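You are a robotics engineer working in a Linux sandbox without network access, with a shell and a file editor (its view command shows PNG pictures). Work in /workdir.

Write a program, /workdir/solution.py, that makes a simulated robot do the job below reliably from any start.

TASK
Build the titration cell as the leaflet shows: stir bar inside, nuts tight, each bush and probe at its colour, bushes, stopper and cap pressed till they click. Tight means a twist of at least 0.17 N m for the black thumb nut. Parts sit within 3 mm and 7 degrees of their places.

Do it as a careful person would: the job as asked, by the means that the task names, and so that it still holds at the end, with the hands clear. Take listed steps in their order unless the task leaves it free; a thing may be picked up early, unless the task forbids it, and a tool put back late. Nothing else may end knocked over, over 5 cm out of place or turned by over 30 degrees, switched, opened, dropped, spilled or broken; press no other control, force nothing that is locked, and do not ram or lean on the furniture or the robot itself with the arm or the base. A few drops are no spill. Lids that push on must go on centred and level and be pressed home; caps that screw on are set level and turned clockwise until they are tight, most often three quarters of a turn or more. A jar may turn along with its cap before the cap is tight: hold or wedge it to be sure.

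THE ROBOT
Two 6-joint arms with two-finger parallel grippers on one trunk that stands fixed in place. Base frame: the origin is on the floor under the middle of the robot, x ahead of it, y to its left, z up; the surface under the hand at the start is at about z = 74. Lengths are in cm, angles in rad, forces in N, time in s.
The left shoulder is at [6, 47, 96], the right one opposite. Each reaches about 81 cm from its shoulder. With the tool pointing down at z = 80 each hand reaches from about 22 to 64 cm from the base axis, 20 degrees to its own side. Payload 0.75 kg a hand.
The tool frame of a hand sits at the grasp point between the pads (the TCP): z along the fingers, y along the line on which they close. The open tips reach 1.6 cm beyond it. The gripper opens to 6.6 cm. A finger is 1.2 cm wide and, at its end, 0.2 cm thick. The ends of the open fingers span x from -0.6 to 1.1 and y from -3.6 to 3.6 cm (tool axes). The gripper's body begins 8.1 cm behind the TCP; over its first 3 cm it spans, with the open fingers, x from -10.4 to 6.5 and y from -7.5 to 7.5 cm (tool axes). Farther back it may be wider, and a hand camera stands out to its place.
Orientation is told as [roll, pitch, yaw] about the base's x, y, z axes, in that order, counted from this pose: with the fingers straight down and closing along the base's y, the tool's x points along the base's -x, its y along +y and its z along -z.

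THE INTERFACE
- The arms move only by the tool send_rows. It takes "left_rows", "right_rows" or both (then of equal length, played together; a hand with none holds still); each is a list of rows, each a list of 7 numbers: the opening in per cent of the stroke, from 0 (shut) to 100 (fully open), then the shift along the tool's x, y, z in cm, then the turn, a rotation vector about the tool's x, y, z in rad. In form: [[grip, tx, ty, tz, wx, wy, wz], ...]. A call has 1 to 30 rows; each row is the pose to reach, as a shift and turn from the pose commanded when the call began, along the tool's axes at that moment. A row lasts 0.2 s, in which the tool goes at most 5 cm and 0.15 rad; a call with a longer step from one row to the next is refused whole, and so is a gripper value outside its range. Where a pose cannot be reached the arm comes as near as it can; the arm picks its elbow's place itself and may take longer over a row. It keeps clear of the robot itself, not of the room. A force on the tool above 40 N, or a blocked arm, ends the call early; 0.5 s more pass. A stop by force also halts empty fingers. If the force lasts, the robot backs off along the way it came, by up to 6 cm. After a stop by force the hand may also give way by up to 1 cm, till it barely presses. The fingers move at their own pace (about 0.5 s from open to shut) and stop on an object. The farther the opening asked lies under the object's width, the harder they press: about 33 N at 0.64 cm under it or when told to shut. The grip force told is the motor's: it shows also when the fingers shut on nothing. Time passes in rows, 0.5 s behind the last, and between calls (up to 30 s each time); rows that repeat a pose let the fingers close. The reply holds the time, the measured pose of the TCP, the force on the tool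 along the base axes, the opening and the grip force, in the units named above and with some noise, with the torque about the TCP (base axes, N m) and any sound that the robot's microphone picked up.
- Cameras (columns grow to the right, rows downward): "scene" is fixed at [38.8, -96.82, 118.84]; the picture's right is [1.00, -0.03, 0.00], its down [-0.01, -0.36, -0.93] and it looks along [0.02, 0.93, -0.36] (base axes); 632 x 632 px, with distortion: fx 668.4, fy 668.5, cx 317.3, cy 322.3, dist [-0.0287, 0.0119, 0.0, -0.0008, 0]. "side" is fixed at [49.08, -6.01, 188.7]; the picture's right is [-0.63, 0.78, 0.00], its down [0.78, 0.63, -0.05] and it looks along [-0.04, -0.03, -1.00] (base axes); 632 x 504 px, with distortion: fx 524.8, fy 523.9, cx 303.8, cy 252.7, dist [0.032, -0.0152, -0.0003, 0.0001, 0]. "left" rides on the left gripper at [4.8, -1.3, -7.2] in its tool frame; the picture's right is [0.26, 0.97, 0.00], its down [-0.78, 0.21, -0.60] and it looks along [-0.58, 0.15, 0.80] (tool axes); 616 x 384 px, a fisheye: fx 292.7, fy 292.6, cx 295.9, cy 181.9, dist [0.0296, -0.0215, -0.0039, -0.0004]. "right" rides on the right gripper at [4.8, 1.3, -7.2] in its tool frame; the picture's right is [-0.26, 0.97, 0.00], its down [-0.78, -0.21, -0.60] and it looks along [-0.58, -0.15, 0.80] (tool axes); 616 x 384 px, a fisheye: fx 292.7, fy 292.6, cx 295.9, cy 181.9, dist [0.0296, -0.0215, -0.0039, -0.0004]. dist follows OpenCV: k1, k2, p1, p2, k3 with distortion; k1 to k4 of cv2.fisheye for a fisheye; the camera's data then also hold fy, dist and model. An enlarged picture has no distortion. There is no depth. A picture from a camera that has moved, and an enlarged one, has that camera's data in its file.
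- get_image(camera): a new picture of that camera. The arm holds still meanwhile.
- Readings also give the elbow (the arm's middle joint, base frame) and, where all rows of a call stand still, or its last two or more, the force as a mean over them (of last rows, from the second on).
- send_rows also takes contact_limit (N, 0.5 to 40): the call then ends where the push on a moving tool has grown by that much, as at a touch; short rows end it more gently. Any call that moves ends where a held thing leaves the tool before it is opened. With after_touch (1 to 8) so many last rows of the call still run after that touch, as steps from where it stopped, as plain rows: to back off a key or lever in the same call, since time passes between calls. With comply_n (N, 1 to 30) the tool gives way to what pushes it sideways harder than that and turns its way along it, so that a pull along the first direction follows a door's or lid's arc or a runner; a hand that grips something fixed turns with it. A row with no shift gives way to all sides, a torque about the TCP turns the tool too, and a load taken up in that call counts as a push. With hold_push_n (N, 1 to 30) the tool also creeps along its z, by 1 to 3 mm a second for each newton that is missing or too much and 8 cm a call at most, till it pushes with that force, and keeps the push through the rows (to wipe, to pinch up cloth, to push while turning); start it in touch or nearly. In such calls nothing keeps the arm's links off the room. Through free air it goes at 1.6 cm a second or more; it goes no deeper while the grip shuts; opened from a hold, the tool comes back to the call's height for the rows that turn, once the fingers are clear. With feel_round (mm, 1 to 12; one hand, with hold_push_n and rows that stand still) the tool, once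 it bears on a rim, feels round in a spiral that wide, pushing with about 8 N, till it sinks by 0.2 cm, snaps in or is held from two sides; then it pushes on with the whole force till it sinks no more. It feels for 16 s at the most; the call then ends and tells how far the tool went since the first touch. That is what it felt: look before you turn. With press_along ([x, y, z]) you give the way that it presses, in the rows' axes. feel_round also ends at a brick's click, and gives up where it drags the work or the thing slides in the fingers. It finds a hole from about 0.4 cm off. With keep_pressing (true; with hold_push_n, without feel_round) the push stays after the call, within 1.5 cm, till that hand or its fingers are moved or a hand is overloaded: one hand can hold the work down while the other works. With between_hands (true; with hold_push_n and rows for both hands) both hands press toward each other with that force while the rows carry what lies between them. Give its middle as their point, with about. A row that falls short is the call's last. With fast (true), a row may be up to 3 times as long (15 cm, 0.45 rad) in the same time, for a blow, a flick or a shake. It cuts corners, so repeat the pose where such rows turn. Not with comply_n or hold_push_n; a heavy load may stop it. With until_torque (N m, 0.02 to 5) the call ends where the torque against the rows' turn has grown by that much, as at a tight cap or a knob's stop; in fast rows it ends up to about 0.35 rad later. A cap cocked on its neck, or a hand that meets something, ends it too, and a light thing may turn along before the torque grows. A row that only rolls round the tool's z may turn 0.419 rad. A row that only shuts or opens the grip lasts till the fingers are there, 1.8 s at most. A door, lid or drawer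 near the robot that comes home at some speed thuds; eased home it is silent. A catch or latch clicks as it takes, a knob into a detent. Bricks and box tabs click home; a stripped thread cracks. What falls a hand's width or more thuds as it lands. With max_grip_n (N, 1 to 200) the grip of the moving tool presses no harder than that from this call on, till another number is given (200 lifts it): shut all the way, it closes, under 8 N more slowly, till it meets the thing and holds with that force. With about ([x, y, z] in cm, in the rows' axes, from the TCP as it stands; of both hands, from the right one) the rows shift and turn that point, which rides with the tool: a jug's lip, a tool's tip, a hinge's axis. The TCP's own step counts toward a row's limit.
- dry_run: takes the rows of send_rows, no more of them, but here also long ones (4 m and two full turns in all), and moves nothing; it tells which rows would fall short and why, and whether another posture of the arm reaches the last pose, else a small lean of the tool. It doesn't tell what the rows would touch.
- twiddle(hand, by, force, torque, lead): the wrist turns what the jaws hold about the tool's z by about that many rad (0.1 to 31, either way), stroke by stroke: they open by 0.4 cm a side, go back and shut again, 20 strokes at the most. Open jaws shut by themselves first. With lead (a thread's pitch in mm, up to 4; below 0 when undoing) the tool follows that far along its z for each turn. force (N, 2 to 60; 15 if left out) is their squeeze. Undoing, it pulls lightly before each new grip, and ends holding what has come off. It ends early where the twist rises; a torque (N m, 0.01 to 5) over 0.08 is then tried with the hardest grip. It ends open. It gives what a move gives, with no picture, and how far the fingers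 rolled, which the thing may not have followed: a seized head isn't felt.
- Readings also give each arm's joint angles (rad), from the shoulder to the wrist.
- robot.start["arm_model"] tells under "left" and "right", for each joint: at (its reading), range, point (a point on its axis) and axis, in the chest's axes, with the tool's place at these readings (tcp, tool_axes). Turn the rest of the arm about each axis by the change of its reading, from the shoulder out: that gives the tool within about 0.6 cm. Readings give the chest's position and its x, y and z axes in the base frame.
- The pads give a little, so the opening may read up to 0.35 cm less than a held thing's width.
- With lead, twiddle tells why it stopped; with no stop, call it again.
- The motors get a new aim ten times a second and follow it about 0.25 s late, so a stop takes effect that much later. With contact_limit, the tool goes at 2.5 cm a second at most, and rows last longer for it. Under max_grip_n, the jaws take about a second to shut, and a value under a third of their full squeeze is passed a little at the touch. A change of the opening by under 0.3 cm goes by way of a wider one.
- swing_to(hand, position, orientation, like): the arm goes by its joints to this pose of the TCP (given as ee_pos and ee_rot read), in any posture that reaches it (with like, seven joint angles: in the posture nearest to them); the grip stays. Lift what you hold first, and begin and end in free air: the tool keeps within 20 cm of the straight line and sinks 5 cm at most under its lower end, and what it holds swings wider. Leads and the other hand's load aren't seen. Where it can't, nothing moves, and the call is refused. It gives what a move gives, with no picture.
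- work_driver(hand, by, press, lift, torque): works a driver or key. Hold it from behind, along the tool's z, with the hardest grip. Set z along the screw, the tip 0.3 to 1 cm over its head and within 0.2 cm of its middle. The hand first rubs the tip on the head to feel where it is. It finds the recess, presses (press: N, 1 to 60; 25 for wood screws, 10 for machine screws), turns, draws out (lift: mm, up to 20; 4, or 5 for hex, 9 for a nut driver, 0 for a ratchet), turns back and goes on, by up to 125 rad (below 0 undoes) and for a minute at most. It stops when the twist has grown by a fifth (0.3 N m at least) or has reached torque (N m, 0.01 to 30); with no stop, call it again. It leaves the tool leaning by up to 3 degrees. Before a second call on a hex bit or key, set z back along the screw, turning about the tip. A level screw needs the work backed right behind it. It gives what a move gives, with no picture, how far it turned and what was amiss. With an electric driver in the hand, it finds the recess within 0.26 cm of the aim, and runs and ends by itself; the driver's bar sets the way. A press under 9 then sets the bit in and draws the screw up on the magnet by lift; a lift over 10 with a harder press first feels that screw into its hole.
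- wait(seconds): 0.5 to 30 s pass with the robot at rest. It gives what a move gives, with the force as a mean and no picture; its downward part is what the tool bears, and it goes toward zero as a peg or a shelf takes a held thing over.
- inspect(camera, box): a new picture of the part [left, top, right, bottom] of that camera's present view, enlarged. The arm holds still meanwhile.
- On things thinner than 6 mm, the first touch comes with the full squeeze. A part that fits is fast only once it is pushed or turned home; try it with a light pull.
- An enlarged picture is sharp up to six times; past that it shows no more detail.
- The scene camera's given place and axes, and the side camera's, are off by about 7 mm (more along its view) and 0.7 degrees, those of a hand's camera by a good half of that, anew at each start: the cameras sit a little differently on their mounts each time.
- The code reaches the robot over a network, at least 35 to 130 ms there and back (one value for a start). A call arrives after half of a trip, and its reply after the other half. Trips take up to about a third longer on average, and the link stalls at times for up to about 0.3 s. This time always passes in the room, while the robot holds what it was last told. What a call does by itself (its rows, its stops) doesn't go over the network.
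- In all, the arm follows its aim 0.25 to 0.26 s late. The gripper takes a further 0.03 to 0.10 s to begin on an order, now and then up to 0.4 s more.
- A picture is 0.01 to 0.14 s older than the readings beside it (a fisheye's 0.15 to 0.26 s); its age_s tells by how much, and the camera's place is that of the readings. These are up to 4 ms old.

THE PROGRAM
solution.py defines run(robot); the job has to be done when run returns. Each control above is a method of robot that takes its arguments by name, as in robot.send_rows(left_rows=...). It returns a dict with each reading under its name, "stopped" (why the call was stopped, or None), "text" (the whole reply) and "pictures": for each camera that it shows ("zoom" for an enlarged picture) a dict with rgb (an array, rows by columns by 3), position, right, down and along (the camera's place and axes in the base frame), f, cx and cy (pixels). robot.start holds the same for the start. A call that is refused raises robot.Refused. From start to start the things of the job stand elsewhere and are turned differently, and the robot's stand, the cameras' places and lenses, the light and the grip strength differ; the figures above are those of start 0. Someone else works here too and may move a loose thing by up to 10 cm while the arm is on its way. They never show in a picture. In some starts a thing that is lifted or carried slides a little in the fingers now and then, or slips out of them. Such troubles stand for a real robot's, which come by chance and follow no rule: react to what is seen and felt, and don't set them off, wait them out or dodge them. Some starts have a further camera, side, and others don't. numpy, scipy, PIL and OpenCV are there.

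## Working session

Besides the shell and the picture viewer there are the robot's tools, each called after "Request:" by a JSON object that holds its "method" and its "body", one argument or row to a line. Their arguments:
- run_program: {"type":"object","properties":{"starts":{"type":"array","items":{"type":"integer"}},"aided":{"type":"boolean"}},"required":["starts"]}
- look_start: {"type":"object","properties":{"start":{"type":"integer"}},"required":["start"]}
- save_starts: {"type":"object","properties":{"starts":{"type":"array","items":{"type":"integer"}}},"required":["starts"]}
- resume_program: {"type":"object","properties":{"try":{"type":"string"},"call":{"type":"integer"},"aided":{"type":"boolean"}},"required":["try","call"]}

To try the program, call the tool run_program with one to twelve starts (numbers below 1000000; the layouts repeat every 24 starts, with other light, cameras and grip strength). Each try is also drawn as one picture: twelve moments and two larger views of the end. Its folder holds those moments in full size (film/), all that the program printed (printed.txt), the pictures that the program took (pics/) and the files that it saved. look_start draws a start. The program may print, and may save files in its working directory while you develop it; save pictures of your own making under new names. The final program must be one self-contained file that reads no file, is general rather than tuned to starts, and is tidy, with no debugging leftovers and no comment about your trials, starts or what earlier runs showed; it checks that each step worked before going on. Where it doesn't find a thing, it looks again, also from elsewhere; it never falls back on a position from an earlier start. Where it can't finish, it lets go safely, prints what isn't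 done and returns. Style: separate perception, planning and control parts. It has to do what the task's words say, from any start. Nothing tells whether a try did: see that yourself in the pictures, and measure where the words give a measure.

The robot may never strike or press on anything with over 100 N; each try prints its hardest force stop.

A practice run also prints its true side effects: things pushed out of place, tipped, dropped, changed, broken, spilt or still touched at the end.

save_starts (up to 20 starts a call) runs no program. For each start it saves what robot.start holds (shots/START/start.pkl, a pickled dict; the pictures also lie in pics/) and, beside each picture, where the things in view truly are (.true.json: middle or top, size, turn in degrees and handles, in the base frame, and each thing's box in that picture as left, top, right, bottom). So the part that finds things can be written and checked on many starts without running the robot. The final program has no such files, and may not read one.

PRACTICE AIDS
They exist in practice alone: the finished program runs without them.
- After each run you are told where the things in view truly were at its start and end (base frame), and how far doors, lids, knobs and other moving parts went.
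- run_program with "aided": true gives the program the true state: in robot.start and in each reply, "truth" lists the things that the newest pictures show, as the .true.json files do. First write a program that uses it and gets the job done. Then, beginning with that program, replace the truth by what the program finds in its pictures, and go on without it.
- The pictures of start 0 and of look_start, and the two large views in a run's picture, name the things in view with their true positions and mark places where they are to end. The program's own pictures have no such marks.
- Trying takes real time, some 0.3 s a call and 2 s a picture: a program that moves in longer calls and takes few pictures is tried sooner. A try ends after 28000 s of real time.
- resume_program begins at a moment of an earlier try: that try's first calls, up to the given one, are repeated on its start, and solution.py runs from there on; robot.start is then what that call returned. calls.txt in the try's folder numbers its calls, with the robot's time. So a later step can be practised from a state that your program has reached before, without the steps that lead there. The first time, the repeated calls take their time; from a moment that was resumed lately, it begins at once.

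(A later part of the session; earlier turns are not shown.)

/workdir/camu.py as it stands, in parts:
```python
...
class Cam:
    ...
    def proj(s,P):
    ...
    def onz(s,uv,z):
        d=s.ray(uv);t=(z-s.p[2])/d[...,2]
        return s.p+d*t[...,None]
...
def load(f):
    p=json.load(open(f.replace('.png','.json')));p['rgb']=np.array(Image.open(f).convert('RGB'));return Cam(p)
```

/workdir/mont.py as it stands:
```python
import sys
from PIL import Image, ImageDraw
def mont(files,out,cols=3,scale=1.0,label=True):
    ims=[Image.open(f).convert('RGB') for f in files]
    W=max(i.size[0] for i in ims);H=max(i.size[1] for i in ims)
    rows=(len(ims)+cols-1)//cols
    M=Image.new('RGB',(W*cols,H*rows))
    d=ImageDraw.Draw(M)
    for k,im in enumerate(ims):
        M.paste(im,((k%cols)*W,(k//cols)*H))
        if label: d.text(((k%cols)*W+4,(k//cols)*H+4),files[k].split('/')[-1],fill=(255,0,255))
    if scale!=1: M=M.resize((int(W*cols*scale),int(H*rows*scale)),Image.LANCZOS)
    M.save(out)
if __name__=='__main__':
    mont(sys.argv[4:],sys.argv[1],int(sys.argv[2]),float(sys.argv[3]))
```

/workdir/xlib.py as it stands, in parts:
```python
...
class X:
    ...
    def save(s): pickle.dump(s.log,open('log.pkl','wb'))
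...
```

Request:
{"method": "run_program", "body": {
  "starts": [0],
  "aided": true
}}

```text
start 0: the program ran to its end; ended at 49 s after 62 calls; force stops 0; side effects: none; picture: runs/004_start0/film.png
truly, at the start (base frame, cm): long stir bar middle [27.4, 15.9, 74.5], turned 41.0 degrees; cell lid middle [54.6, 26.5, 75.5], turned -7.0 degrees; blue electrode middle [53.4, -27.3, 79.8], turned -107.0 degrees; yellow temperature probe middle [49.4, -23.4, 79.4], turned -107.0 degrees; red dosing tip middle [47.9, -28.2, 79.6], turned -107.0 degrees; green gas frit middle [54.9, -22.5, 79.4], turned -107.0 degrees; orange drying tube middle [51.9, -32.1, 81.3], turned -107.0 degrees; black thumb nut middle [34.1, 28.2, 74.7], turned -102.0 degrees; black thumb nut middle [31.6, 21.1, 74.7], turned 143.0 degrees; blue port bush middle [36.2, 17.4, 75.1], turned -122.0 degrees; yellow port bush middle [49.1, 15.7, 75.1], turned -141.0 degrees; red port bush middle [46.8, -13.2, 75.1], turned 161.0 degrees; green port bush middle [59.0, -39.7, 75.1], turned -51.0 degrees; orange port bush middle [33.2, 4.5, 75.1], turned -75.0 degrees; orange drying tube cap middle [39.1, -24.1, 74.6], turned 71.0 degrees; purple stopper middle [37.3, -9.4, 75.5], turned 72.0 degrees
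truly, at the end (base frame, cm): long stir bar middle [27.4, 15.9, 74.5], turned 41.0 degrees; cell lid middle [54.6, 26.5, 75.5], turned -7.0 degrees; blue electrode middle [53.4, -27.3, 79.8], turned -107.0 degrees; yellow temperature probe middle [49.4, -23.4, 79.4], turned -107.0 degrees; red dosing tip middle [47.9, -28.2, 79.6], turned -107.0 degrees; green gas frit middle [54.9, -22.5, 79.4], turned -107.0 degrees; orange drying tube middle [51.9, -32.1, 81.3], turned -107.0 degrees; black thumb nut middle [34.1, 28.2, 74.7], turned -102.0 degrees; black thumb nut middle [31.6, 21.1, 74.7], turned 143.0 degrees; blue port bush middle [36.2, 17.4, 75.1], turned -122.0 degrees; yellow port bush middle [49.1, 15.7, 75.1], turned -141.0 degrees; red port bush middle [46.8, -13.2, 75.1], turned 161.0 degrees; green port bush middle [59.0, -39.7, 75.1], turned -51.0 degrees; orange port bush middle [33.2, 4.5, 75.1], turned -75.0 degrees; orange drying tube cap middle [39.1, -24.1, 74.6], turned 71.0 degrees; purple stopper middle [37.3, -9.4, 75.5], turned 72.0 degrees
 1.4] [-0.18, 0.11, 0.0] w 2.0 0.1 [0.876, 0.475, 0.0, 1.525, -0.063, 0.642, 0.11] None
1 -1 t 35.3 [42.22, -4.68, 89.75] [-0.005, -0.499, 0.808] F [6.1, 7.2, 0.2] [-0.28, 0.08, 0.02] w 2.0 0.0 [0.876, 0.475, 0.0, 1.532, -0.063, 0.639, 0.108] None
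1 -1 t 36.1 [42.21, -4.69, 89.74] [-0.005, -0.499, 0.808] F [5.7, 7.5, 0.3] [-0.24, 0.11, 0.0] w 2.0 0.1 [0.876, 0.475, 0.0, 1.534, -0.063, 0.637, 0.108] None
2 1 t 37.0 [42.2, -4.7, 89.73] [-0.005, -0.499, 0.808] F [5.0, 8.1, 0.1] [-0.15, 0.0, 0.04] w 2.0 0.1 [0.876, 0.475, 0.0, 1.534, -0.063, 0.637, 0.108] None
2 1 t 37.8 [42.2, -4.71, 89.73] [-0.005, -0.499, 0.808] F [4.5, 6.7, -0.6] [-0.14, -0.02, -0.02] w 2.0 0.0 [0.876, 0.475, 0.0, 1.534, -0.063, 0.637, 0.108] None
2 1 t 38.6 [42.19, -4.73, 89.72] [-0.005, -0.497, 0.81] F [4.2, 6.7, -2.7] [0.14, -0.22, 0.05] w 2.0 0.0 [0.876, 0.473, 0.0, 1.534, -0.061, 0.639, 0.108] None
2 1 t 39.5 [42.19, -4.75, 89.69] [-0.005, -0.495, 0.808] F [5.1, 6.3, -2.5] [0.13, -0.24, 0.01] w 2.0 0.0 [0.876, 0.473, 0.0, 1.534, -0.061, 0.641, 0.108] None
2 1 t 40.3 [42.16, -4.8, 89.67] [-0.005, -0.492, 0.808] F [2.2, 4.8, -3.6] [0.18, -0.23, 0.02] w 2.0 0.1 [0.876, 0.473, 0.0, 1.536, -0.061, 0.644, 0.108] None
2 1 t 41.1 [42.1, -4.86, 89.64] [-0.005, -0.489, 0.81] F [2.6, 3.7, -5.2] [0.15, -0.23, 0.05] w 2.0 0.1 [0.876, 0.473, 0.0, 1.534, -0.061, 0.649, 0.106] None
2 -1 t 41.9 [42.13, -4.88, 89.66] [-0.005, -0.489, 0.81] F [0.0, 0.9, -3.3] [-0.02, -0.12, 0.06] w 2.0 0.1 [0.874, 0.473, 0.0, 1.534, -0.059, 0.649, 0.105] None
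2 -1 t 42.7 [42.15, -4.89, 89.7] [-0.005, -0.489, 0.808] F [0.8, 0.7, -2.7] [-0.06, -0.05, 0.05] w 2.0 0.1 [0.874, 0.473, 0.0, 1.534, -0.059, 0.649, 0.105] None
2 -1 t 43.6 [42.17, -4.88, 89.73] [-0.005, -0.49, 0.808] F [-2.2, -1.5, -0.9] [-0.25, 0.08, 0.02] w 2.0 0.2 [0.874, 0.473, 0.0, 1.534, -0.059, 0.649, 0.105] None
2 -1 t 44.4 [42.23, -4.83, 89.77] [-0.005, -0.494, 0.808] F [-1.6, -0.9, -0.3] [-0.22, 0.13, 0.02] w 2.0 0.0 [0.874, 0.473, 0.0, 1.534, -0.059, 0.644, 0.105] None
2 -1 t 45.2 [42.26, -4.79, 89.8] [-0.005, -0.497, 0.808] F [0.7, 1.0, 0.3] [-0.25, 0.14, -0.02] w 2.0 0.3 [0.874, 0.473, 0.0, 1.534, -0.059, 0.641, 0.105] None
2 -1 t 46.0 [42.32, -4.77, 89.81] [-0.004, -0.501, 0.808] F [2.3, 2.6, 1.1] [-0.29, 0.14, 0.04] w 2.0 0.1 [0.874, 0.471, 0.0, 1.534, -0.059, 0.639, 0.105] None
 t 48.6 [42.32, -4.78, 89.8] [-0.004, -0.501, 0.808] F [2.0, 3.2, 0.9] [-0.25, 0.12, 0.01] w 2.0 0.1 [0.873, 0.471, 0.0, 1.534, -0.059, 0.639, 0.105] None
88.43731212615967
```

```bash
cd /workdir; d=$(ls -d runs/* | tail -1); cat $d/printed.txt; ls $d $d/pics
```

```text
time: 1.5
left_ee_pos: [28.41, 4.89, 106.01]
left_ee_rot: [0.017, 0.009, -0.005]
left_ft_force: [-3.8, 4.7, -3.7]
left_wrist_torque: [-0.16, -0.09, 0.01]
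left_gripper_width: 6.61
left_gripper_force: 0.1
left_joint angles: [1.082, 0.461, 0.0, 0.918, 0.0, 1.784, 1.075]
left_elbow: [14.84, 30.55, 120.3]
right_ee_pos: [35.0, -29.6, 99.78]
right_ee_rot: [-0.003, 0.005, -0.001]
right_ft_force: [9.0, 6.6, 1.7]
right_wrist_torque: [-0.17, 0.08, 0.0]
right_gripper_width: 6.6
right_gripper_force: 0.0
right_joint angles: [0.541, -0.042, 0.0, 1.831, 0.0, 1.361, 0.541]
right_elbow: [10.12, -44.75, 126.28]
right joints allow a turn about the tool's z of: [2.443, -3.491]
chest position: [-0.0, -0.01, 96.0]
chest axes: [[1.0, 0.0, 0.0], [0.0, 1.0, 0.0], [0.0, 0.0, 1.0]] [] 1.534925937652588
 t 1.5 [35.0, -29.6, 99.78] [-0.003, 0.005, -0.001] F [9.0, 6.6, 1.7] [-0.17, 0.08, 0.0] w 6.6 0.0 [0.541, -0.042, 0.0, 1.831, 0.0, 1.361, 0.541] None
 t 4.3 [30.14, 35.04, 104.95] [-0.007, 0.009, 0.002] F [6.5, -3.8, 4.0] [0.17, 0.13, 0.04] w 6.61 0.1 [0.452, -0.293, 0.0, 1.915, 0.01, 1.524, 0.454] None
zooms 16.18976140022278
time: 6.3
left_ee_pos: [30.06, 35.1, 104.91]
left_ee_rot: [-0.009, 0.009, 0.002]
left_ft_force: [6.6, -3.5, 3.7]
left_wrist_torque: [0.19, 0.19, -0.01]
left_gripper_width: 6.61
left_gripper_force: 0.0
left_joint angles: [0.45, -0.295, 0.0, 1.918, 0.012, 1.524, 0.45]
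left_elbow: [3.05, 48.27, 126.5]
right_ee_pos: [34.93, -29.97, 89.95]
right_ee_rot: [-0.002, 0.003, 0.002]
right_ft_force: [0.6, 1.3, 4.0]
right_wrist_torque: [-0.09, 0.2, 0.01]
right_gripper_width: 6.6
right_gripper_force: 0.0
right_joint angles: [0.532, 0.07, 0.0, 2.047, 0.0, 1.03, 0.529]
right_elbow: [13.11, -42.78, 125.72]
chest position: [-0.0, -0.01, 96.0]
chest axes: [[1.0, 0.0, 0.0], [0.0, 1.0, 0.0], [0.0, 0.0, 1.0]]
 t 6.3 [34.93, -29.97, 89.95] [-0.002, 0.003, 0.002] F [0.6, 1.3, 4.0] [-0.09, 0.2, 0.01] w 6.6 0.0 [0.532, 0.07, 0.0, 2.047, 0.0, 1.03, 0.529] None
 t 8.5 [34.86, -30.02, 89.71] [0.009, 0.003, 1.571] F [2.5, 1.8, 2.6] [-0.18, 0.14, 0.06] w 6.6 0.1 [0.531, 0.073, 0.0, 2.053, 0.0, 1.025, -1.042] None
taken
 t 10.6 [34.87, -30.14, 89.68] [0.007, 0.007, 1.571] F [-3.1, -2.3, 0.3] [0.21, -0.2, -0.05] w 1.63 0.1 [0.531, 0.075, 0.0, 2.053, -0.003, 1.026, -1.038] None
 t 12.4 [34.85, -30.15, 89.66] [0.009, 0.007, 1.571] F [3.0, 1.3, 2.6] [-0.19, 0.13, 0.05] w 0.01 24.9 [0.531, 0.075, 0.0, 2.053, -0.003, 1.025, -1.038] None
46.734331369400024
 t 14.9 [39.61, -8.21, 91.68] [-0.003, -0.484, 0.799] F [-7.0, -8.6, -0.2] [-0.08, 0.22, -0.09] w 2.0 0.1 [0.871, 0.321, 0.0, 1.705, -0.061, 0.634, 0.113] None
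 t 16.0 [42.34, -5.02, 90.27] [-0.004, -0.501, 0.799] F [-7.3, -9.8, -0.3] [0.14, -0.21, 0.05] w 2.0 0.2 [0.871, 0.459, 0.0, 1.539, -0.065, 0.644, 0.113] None
right hand would fall short: row 1 (row 1: joint 2 at its end (1 is at the shoulder); short by 7.3 cm and 0.0 rad; no clear posture reaches the last pose from here)
0 1 t 17.0 [42.41, -4.93, 90.29] [-0.003, -0.503, 0.798] F [-7.0, -9.0, -0.3] [0.15, -0.26, 0.03] w 2.0 0.1 [0.871, 0.463, 0.0, 1.536, -0.065, 0.646, 0.113] None
0 1 t 17.9 [42.39, -4.88, 90.31] [-0.002, -0.502, 0.801] F [-8.6, -9.0, 0.3] [0.15, -0.25, 0.05] w 2.0 0.0 [0.871, 0.463, 0.0, 1.532, -0.061, 0.646, 0.108] None
0 1 t 18.7 [42.42, -4.9, 90.2] [-0.002, -0.501, 0.801] F [-9.1, -9.3, -0.7] [0.05, -0.19, 0.03] w 2.0 0.0 [0.869, 0.466, 0.0, 1.531, -0.059, 0.646, 0.106] None
0 1 t 19.5 [42.47, -4.93, 90.15] [-0.003, -0.501, 0.801] F [-8.0, -8.7, 0.9] [-0.05, -0.03, 0.05] w 2.0 0.0 [0.869, 0.468, 0.0, 1.531, -0.058, 0.646, 0.105] None
0 1 t 20.4 [42.55, -4.97, 90.14] [-0.003, -0.501, 0.801] F [-7.5, -9.1, 0.0] [-0.02, -0.09, 0.03] w 2.0 0.0 [0.867, 0.468, 0.0, 1.531, -0.058, 0.646, 0.103] None
0 1 t 21.2 [42.63, -4.91, 90.07] [-0.003, -0.501, 0.801] F [-8.4, -10.0, -0.6] [-0.05, -0.08, 0.02] w 2.0 0.0 [0.866, 0.471, 0.0, 1.525, -0.056, 0.646, 0.101] None
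0 -1 t 22.1 [42.72, -4.83, 90.1] [-0.002, -0.503, 0.801] F [-5.1, -4.2, 0.9] [0.01, -0.05, 0.02] w 2.0 0.1 [0.866, 0.475, 0.0, 1.522, -0.056, 0.646, 0.101] None
0 -1 t 22.9 [42.72, -4.83, 90.1] [-0.002, -0.503, 0.8] F [-1.4, -1.8, 1.5] [-0.01, 0.03, -0.03] w 2.0 0.1 [0.866, 0.475, 0.0, 1.522, -0.056, 0.646, 0.101] None
0 -1 t 23.7 [42.72, -4.83, 90.09] [-0.002, -0.503, 0.8] F [-1.9, -2.4, 1.2] [-0.02, 0.05, 0.02] w 2.0 0.1 [0.866, 0.475, 0.0, 1.522, -0.056, 0.646, 0.101] None
0 -1 t 24.6 [42.72, -4.83, 90.09] [0.0, -0.503, 0.798] F [1.0, 1.0, 0.5] [-0.07, 0.17, -0.04] w 2.0 0.0 [0.866, 0.475, 0.0, 1.522, -0.056, 0.646, 0.105] None
0 -1 t 25.4 [42.68, -4.88, 89.93] [0.0, -0.502, 0.796] F [4.6, 5.4, 0.0] [-0.14, 0.19, -0.05] w 2.0 0.0 [0.867, 0.475, 0.0, 1.527, -0.058, 0.641, 0.106] None
0 -1 t 26.2 [42.52, -4.88, 89.78] [0.0, -0.501, 0.799] F [6.4, 6.5, 1.1] [-0.15, 0.24, -0.06] w 2.0 0.0 [0.869, 0.475, 0.0, 1.532, -0.058, 0.637, 0.106] None
1 1 t 27.0 [42.48, -4.85, 89.77] [-0.002, -0.501, 0.801] F [3.8, 3.8, -0.2] [-0.14, 0.21, -0.05] w 2.0 0.0 [0.869, 0.475, 0.0, 1.532, -0.058, 0.637, 0.106] None
1 1 t 27.9 [42.46, -4.83, 89.76] [-0.002, -0.501, 0.801] F [3.4, 2.7, 0.6] [-0.1, 0.21, -0.06] w 2.0 0.1 [0.871, 0.475, 0.0, 1.532, -0.059, 0.637, 0.106] None
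1 1 t 28.7 [42.42, -4.79, 89.76] [-0.002, -0.501, 0.803] F [-1.8, -3.0, -1.0] [0.09, 0.07, -0.01] w 2.0 0.0 [0.871, 0.475, 0.0, 1.532, -0.059, 0.637, 0.108] None
1 1 t 29.5 [42.42, -4.73, 89.83] [-0.002, -0.503, 0.803] F [-6.7, -9.2, -0.7] [0.26, -0.06, -0.01] w 2.0 0.0 [0.873, 0.475, 0.0, 1.531, -0.059, 0.637, 0.108] None
1 1 t 30.4 [42.32, -4.62, 89.85] [-0.002, -0.503, 0.803] F [-5.4, -7.5, -0.6] [0.18, -0.06, -0.04] w 2.0 0.1 [0.874, 0.475, 0.0, 1.531, -0.061, 0.637, 0.112] None
1 1 t 31.2 [42.34, -4.54, 89.98] [-0.002, -0.503, 0.803] F [-5.8, -9.0, -0.5] [0.25, -0.04, -0.02] w 2.0 0.0 [0.876, 0.475, 0.0, 1.525, -0.063, 0.642, 0.113] None
1 -1 t 32.0 [42.35, -4.53, 89.99] [-0.002, -0.503, 0.803] F [-3.3, -4.8, -0.3] [0.21, -0.05, -0.02] w 2.0 0.1 [0.876, 0.475, 0.0, 1.525, -0.063, 0.642, 0.113] None
1 -1 t 32.8 [42.35, -4.52, 89.99] [-0.002, -0.503, 0.803] F [0.0, -0.4, -0.3] [0.02, -0.05, -0.02] w 2.0 0.1 [0.876, 0.475, 0.0, 1.525, -0.063, 0.642, 0.113] None
1 -1 t 33.6 [42.35, -4.52, 89.99] [-0.002, -0.503, 0.803] F [-0.2, -1.1, -0.9] [0.05, 0.02, 0.0] w 2.0 0.1 [0.876, 0.475, 0.0, 1.525, -0.063, 0.642, 0.113] None
1 -1 t 34.5 [42.33, -4.54, 89.96] [-0.004, -0.502, 0.806] F [5.5, 5.6, 1.4] [-0.18, 0.11, 0.0] w 2.0 0.1 [0.876, 0.475, 0.0, 1.525, -0.063, 0.642, 0.11] None
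1 -1 t 35.3 [42.22, -4.68, 89.75] [-0.005, -0.499, 0.808] F [6.1, 7.2, 0.2] [-0.28, 0.08, 0.02] w 2.0 0.0 [0.876, 0.475, 0.0, 1.532, -0.063, 0.639, 0.108] None
1 -1 t 36.1 [42.21, -4.69, 89.74] [-0.005, -0.499, 0.808] F [5.7, 7.5, 0.3] [-0.24, 0.11, 0.0] w 2.0 0.1 [0.876, 0.475, 0.0, 1.534, -0.063, 0.637, 0.108] None
2 1 t 37.0 [42.2, -4.7, 89.73] [-0.005, -0.499, 0.808] F [5.0, 8.1, 0.1] [-0.15, 0.0, 0.04] w 2.0 0.1 [0.876, 0.475, 0.0, 1.534, -0.063, 0.637, 0.108] None
2 1 t 37.8 [42.2, -4.71, 89.73] [-0.005, -0.499, 0.808] F [4.5, 6.7, -0.6] [-0.14, -0.02, -0.02] w 2.0 0.0 [0.876, 0.475, 0.0, 1.534, -0.063, 0.637, 0.108] None
2 1 t 38.6 [42.19, -4.73, 89.72] [-0.005, -0.497, 0.81] F [4.2, 6.7, -2.7] [0.14, -0.22, 0.05] w 2.0 0.0 [0.876, 0.473, 0.0, 1.534, -0.061, 0.639, 0.108] None
2 1 t 39.5 [42.19, -4.75, 89.69] [-0.005, -0.495, 0.808] F [5.1, 6.3, -2.5] [0.13, -0.24, 0.01] w 2.0 0.0 [0.876, 0.473, 0.0, 1.534, -0.061, 0.641, 0.108] None
2 1 t 40.3 [42.16, -4.8, 89.67] [-0.005, -0.492, 0.808] F [2.2, 4.8, -3.6] [0.18, -0.23, 0.02] w 2.0 0.1 [0.876, 0.473, 0.0, 1.536, -0.061, 0.644, 0.108] None
2 1 t 41.1 [42.1, -4.86, 89.64] [-0.005, -0.489, 0.81] F [2.6, 3.7, -5.2] [0.15, -0.23, 0.05] w 2.0 0.1 [0.876, 0.473, 0.0, 1.534, -0.061, 0.649, 0.106] None
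2 -1 t 41.9 [42.13, -4.88, 89.66] [-0.005, -0.489, 0.81] F [0.0, 0.9, -3.3] [-0.02, -0.12, 0.06] w 2.0 0.1 [0.874, 0.473, 0.0, 1.534, -0.059, 0.649, 0.105] None
2 -1 t 42.7 [42.15, -4.89, 89.7] [-0.005, -0.489, 0.808] F [0.8, 0.7, -2.7] [-0.06, -0.05, 0.05] w 2.0 0.1 [0.874, 0.473, 0.0, 1.534, -0.059, 0.649, 0.105] None
2 -1 t 43.6 [42.17, -4.88, 89.73] [-0.005, -0.49, 0.808] F [-2.2, -1.5, -0.9] [-0.25, 0.08, 0.02] w 2.0 0.2 [0.874, 0.473, 0.0, 1.534, -0.059, 0.649, 0.105] None
2 -1 t 44.4 [42.23, -4.83, 89.77] [-0.005, -0.494, 0.808] F [-1.6, -0.9, -0.3] [-0.22, 0.13, 0.02] w 2.0 0.0 [0.874, 0.473, 0.0, 1.534, -0.059, 0.644, 0.105] None
2 -1 t 45.2 [42.26, -4.79, 89.8] [-0.005, -0.497, 0.808] F [0.7, 1.0, 0.3] [-0.25, 0.14, -0.02] w 2.0 0.3 [0.874, 0.473, 0.0, 1.534, -0.059, 0.641, 0.105] None
2 -1 t 46.0 [42.32, -4.77, 89.81] [-0.004, -0.501, 0.808] F [2.3, 2.6, 1.1] [-0.29, 0.14, 0.04] w 2.0 0.1 [0.874, 0.471, 0.0, 1.534, -0.059, 0.639, 0.105] None
 t 48.6 [42.32, -4.78, 89.8] [-0.004, -0.501, 0.808] F [2.0, 3.2, 0.9] [-0.25, 0.12, 0.01] w 2.0 0.1 [0.873, 0.471, 0.0, 1.534, -0.059, 0.639, 0.105] None
88.43731212615967
runs/004_start0:
calls.txt
film
film.png
log.pkl
pics
printed.txt
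solution.py

runs/004_start0/pics:
000_left.json
000_left.png
000_right.json
000_right.png
000_scene.json
000_scene.png
000_side.json
000_side.png
003_zoom.json
003_zoom.png
004_zoom.json
004_zoom.png
005_zoom.json
005_zoom.png
006_zoom.json
006_zoom.png
007_zoom.json
007_zoom.png
008_zoom.json
008_zoom.png
011_zoom.json
011_zoom.png
012_zoom.json
012_zoom.png
014_zoom.json
014_zoom.png
015_zoom.json
015_zoom.png
016_right.json
016_right.png
019_zoom.json
019_zoom.png
020_right.json
020_right.png
022_right.json
022_right.png
023_zoom.json
023_zoom.png
027_right.json
027_right.png
```

```bash
cd /workdir; P=runs/004_start0/pics; python3 mont.py v/a.png 3 1 $P/00{3,4,5,6,7,8}_zoom.png; python3 mont.py v/b.png 3 1 $P/0{11,12,14,15,19,23}_zoom.png $P/0{16,20,27}_right.png
```

```text
(no output)
```

View /workdir/v/a.png

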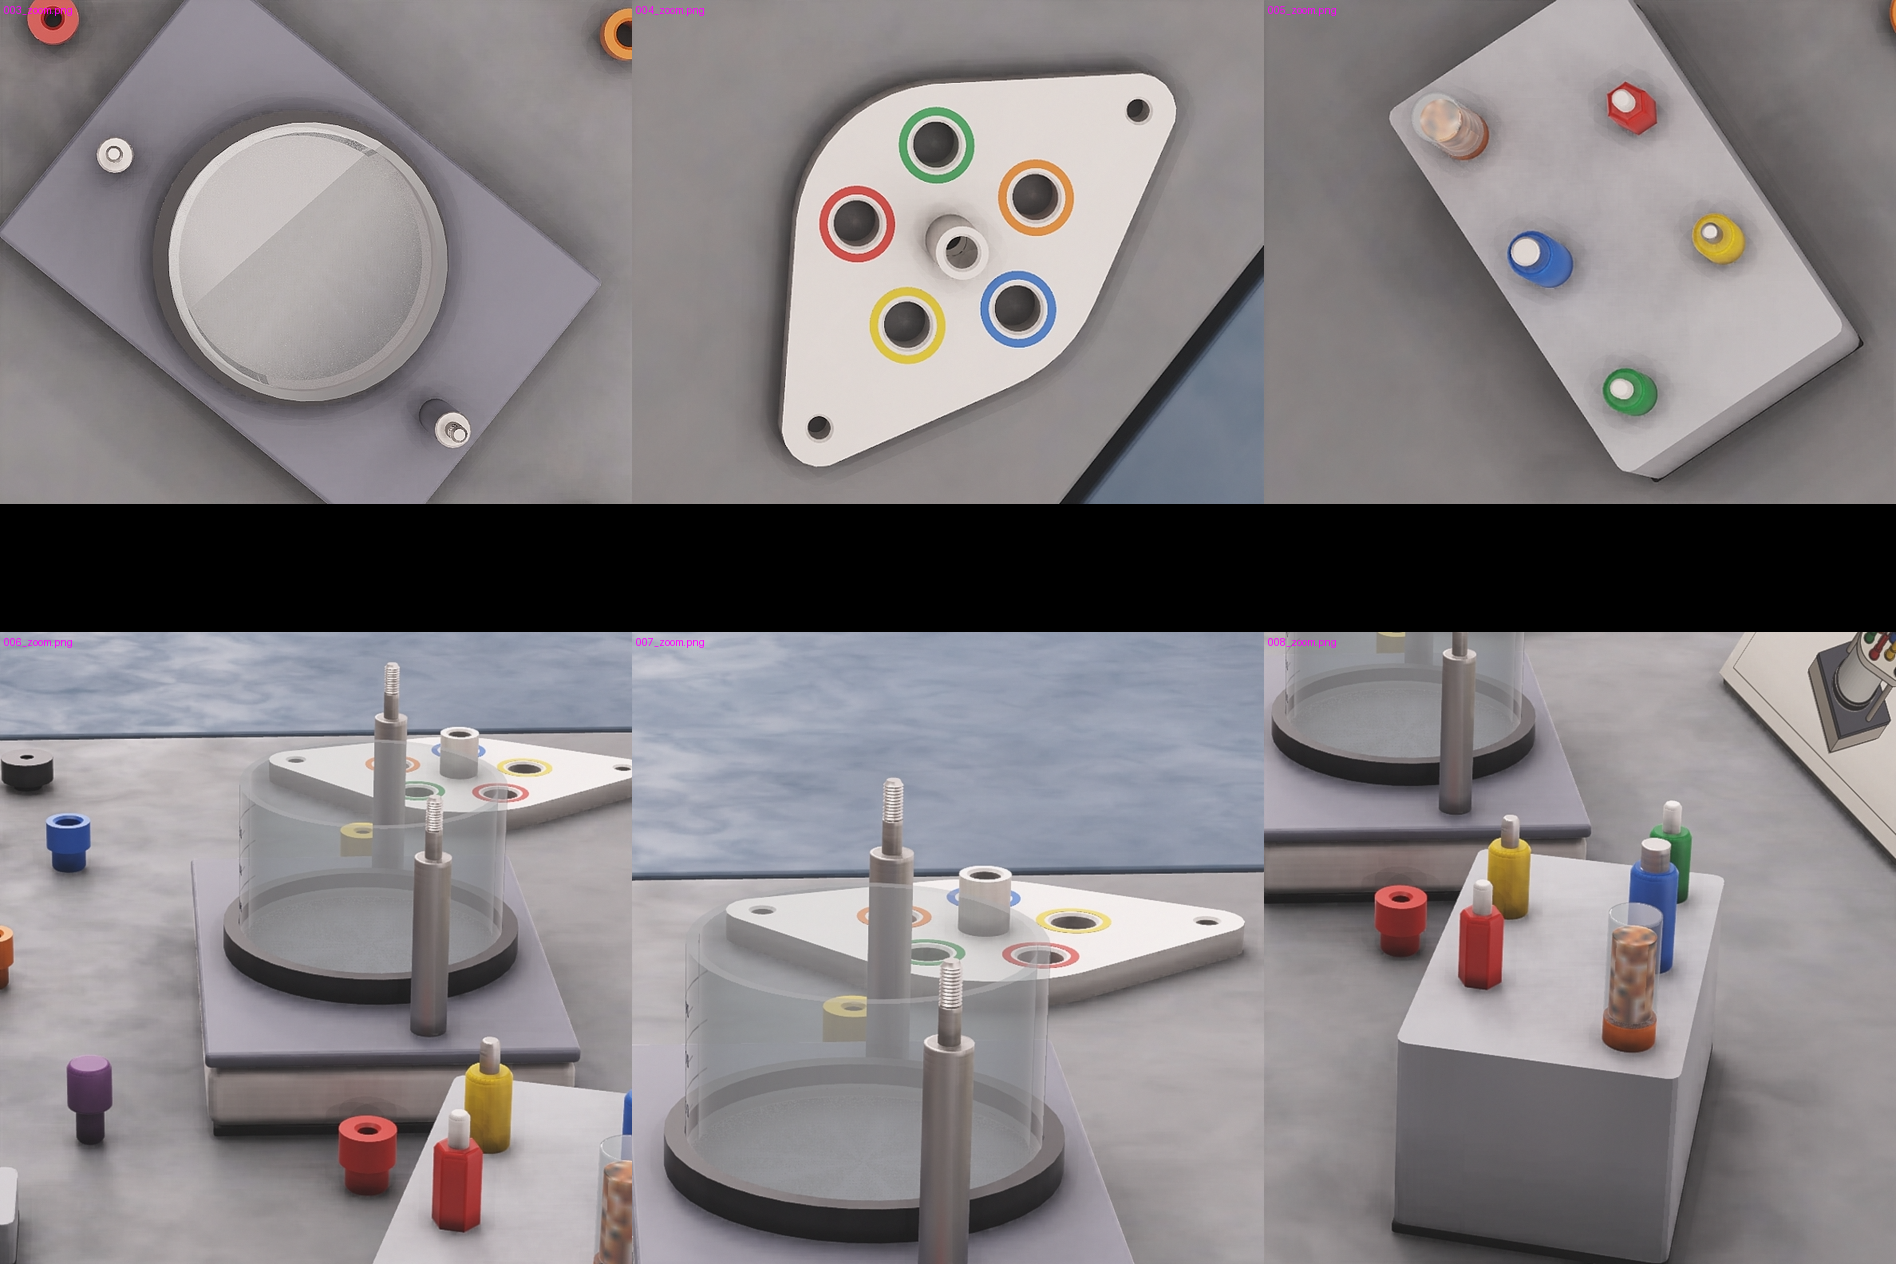

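View /workdir/v/b.png

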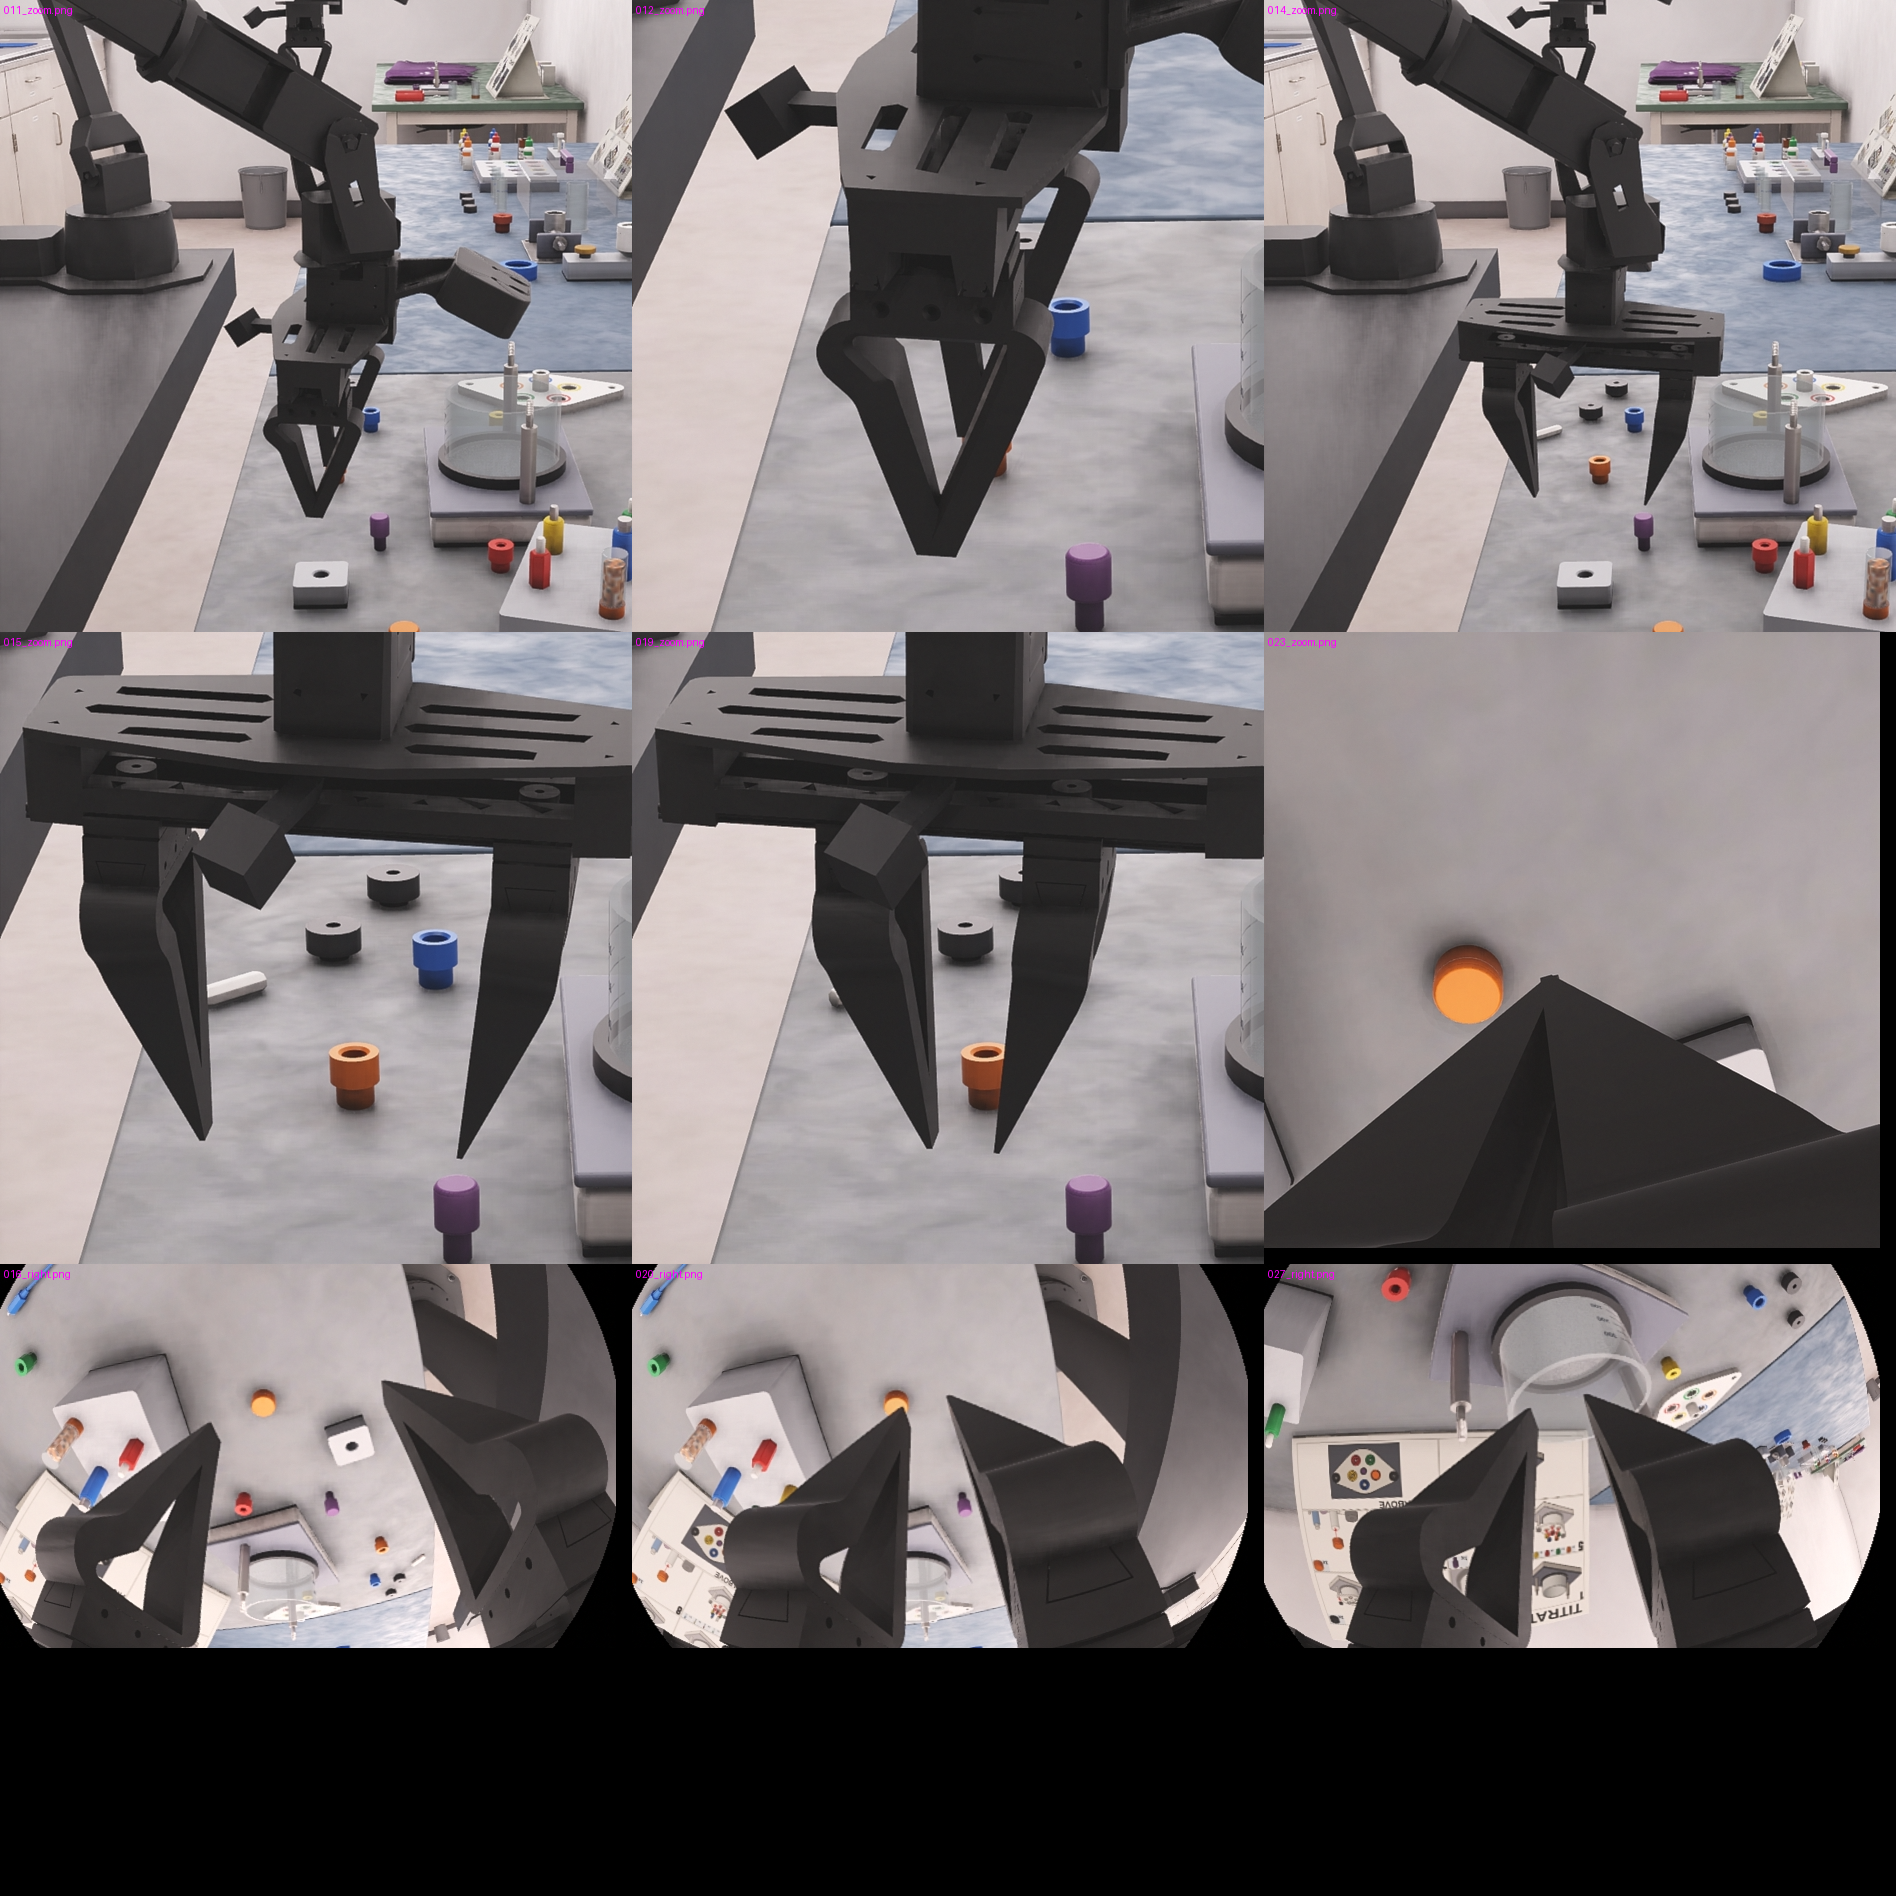

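```bash
cd /workdir; cat > meas.py <<'E'
from camu import *
def rect(c,o,ex,ey,x0,x1,y0,y1,res,grid=True):
    xs=np.arange(x0,x1,1/res);ys=np.arange(y1,y0,-1/res)
    X,Y=np.meshgrid(xs,ys)
    P=np.array(o)+X[...,None]*np.array(ex)+Y[...,None]*np.array(ey)
    uv=c.proj(P).astype(np.float32)
    im=cv2.remap(c.rgb,uv[...,0],uv[...,1],cv2.INTER_CUBIC)
    if grid:
        ov=im.copy()
        for x in np.arange(np.ceil(x0),x1):
            u=int(round((x-x0)*res));cv2.line(ov,(u,0),(u,im.shape[0]),(0,255,255),1);cv2.putText(im,'%g'%x,(u+2,12),0,0.4,(255,0,255),1);cv2.putText(ov,'%g'%x,(u+2,12),0,0.4,(255,0,255),1)
        for y in np.arange(np.ceil(y0),y1):
            v=int(round((y1-y)*res));cv2.line(ov,(0,v),(im.shape[1],v),(0,255,255),1);cv2.putText(im,'%g'%y,(2,v-2),0,0.4,(255,0,255),1);cv2.putText(ov,'%g'%y,(2,v-2),0,0.4,(255,0,255),1)
        im=(im*0.7+ov*0.3).astype(np.uint8)
    return im
E
python3 - <<'E'
from meas import *
from scipy.optimize import least_squares
c=load('runs/004_start0/pics/004_zoom.png')
im=c.rgb.astype(float)
def circ(uv,z,r0,r1,ch,sign,n=90):
    o=c.onz(np.array(uv,float),z)
    for it in range(3):
        a=np.linspace(0,2*np.pi,n,endpoint=False);rs=np.linspace(r0,r1,61)
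        P=o+np.stack([np.cos(a)[:,None]*rs,np.sin(a)[:,None]*rs,0*a[:,None]*rs],-1)
        u=c.proj(P).astype(np.float32)
        s=cv2.remap(ch.astype(np.float32),u[...,0],u[...,1],cv2.INTER_CUBIC)
        g=sign*np.gradient(cv2.GaussianBlur(s,(9,1),2),axis=1);k=g.argmax(1);r=rs[k]
        pts=o[:2]+np.stack([np.cos(a)*r,np.sin(a)*r],1)
        f=least_squares(lambda q:np.hypot(*(pts-q[:2]).T)-q[2],[o[0],o[1],r.mean()],loss='cauchy',f_scale=0.01)
        o=np.array([f.x[0],f.x[1],z])
    return f.x.round(3)
mn=im.min(2)
C={}
for n,uv in dict(green=(304,145),orange=(403,197),blue=(386,308),yellow=(275,325),red=(225,223)).items():
    C[n]=circ(uv,75,1.2,1.5,mn,1)
    print(n,C[n],circ(uv,75,0.98,1.2,mn,-1),circ(uv,74.85,0.6,0.88,mn,1))
h1=circ((506,110),74.9,0.25,0.5,mn,1);h2=circ((187,427),74.9,0.25,0.5,mn,1)
print(h1,h2,np.hypot(*(h1-h2)[:2]))
print('boss',circ((330,252),77,0.75,1.05,mn,-1),circ((330,252),77,0.4,0.65,mn,1))
o=np.mean([v[:2] for v in C.values()],0);ax=(h2-h1)[:2];a0=np.arctan2(ax[1],ax[0]);print(o,(h1+h2)/2,np.degrees(a0))
for n,v in C.items(): d=v[:2]-o;print(n,np.hypot(*d),np.degrees(np.arctan2(d[1],d[0])-a0))
ex=[np.cos(a0),np.sin(a0),0];ey=[-np.sin(a0),np.cos(a0),0]
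A=rect(c,[*o,75],ex,ey,-10,10,-6,6,60)
c=load('runs/004_start0/pics/003_zoom.png')
B=rect(c,[47,0,77],[0,-1,0],[1,0,0],-10,10,-7.5,7.5,60)
Image.fromarray(np.vstack([A,B])).save('v/a.png')
E
```

```text
green [51.98  23.787  1.315] [51.98  23.787  1.023] [51.981 23.798  0.794]
orange [51.225 27.599  1.318] [51.224 27.6    1.021] [51.224 27.611  0.794]
blue [54.616 29.495  1.317] [54.618 29.493  1.021] [54.617 29.508  0.794]
yellow [57.466 26.852  1.318] [57.469 26.85   1.021] [57.47  26.864  0.795]
red [55.838 23.325  1.317] [55.839 23.325  1.022] [55.841 23.334  0.794]
[46.634 28.532  0.395] [62.146 26.672  0.395] 15.623115694380555
boss [54.228 26.209  0.901] [54.224 26.182  0.546]
[54.225  26.2116] [54.39  27.602  0.395] -6.837530014245884
green 3.30434716093815 -125.9598718239884
orange 3.3052804359085792 162.01856201571937
blue 3.3065989415107517 90.04650708142137
yellow 3.3036635966756664 18.01481313540799
red 3.306694506603231 -53.96649650691307
```

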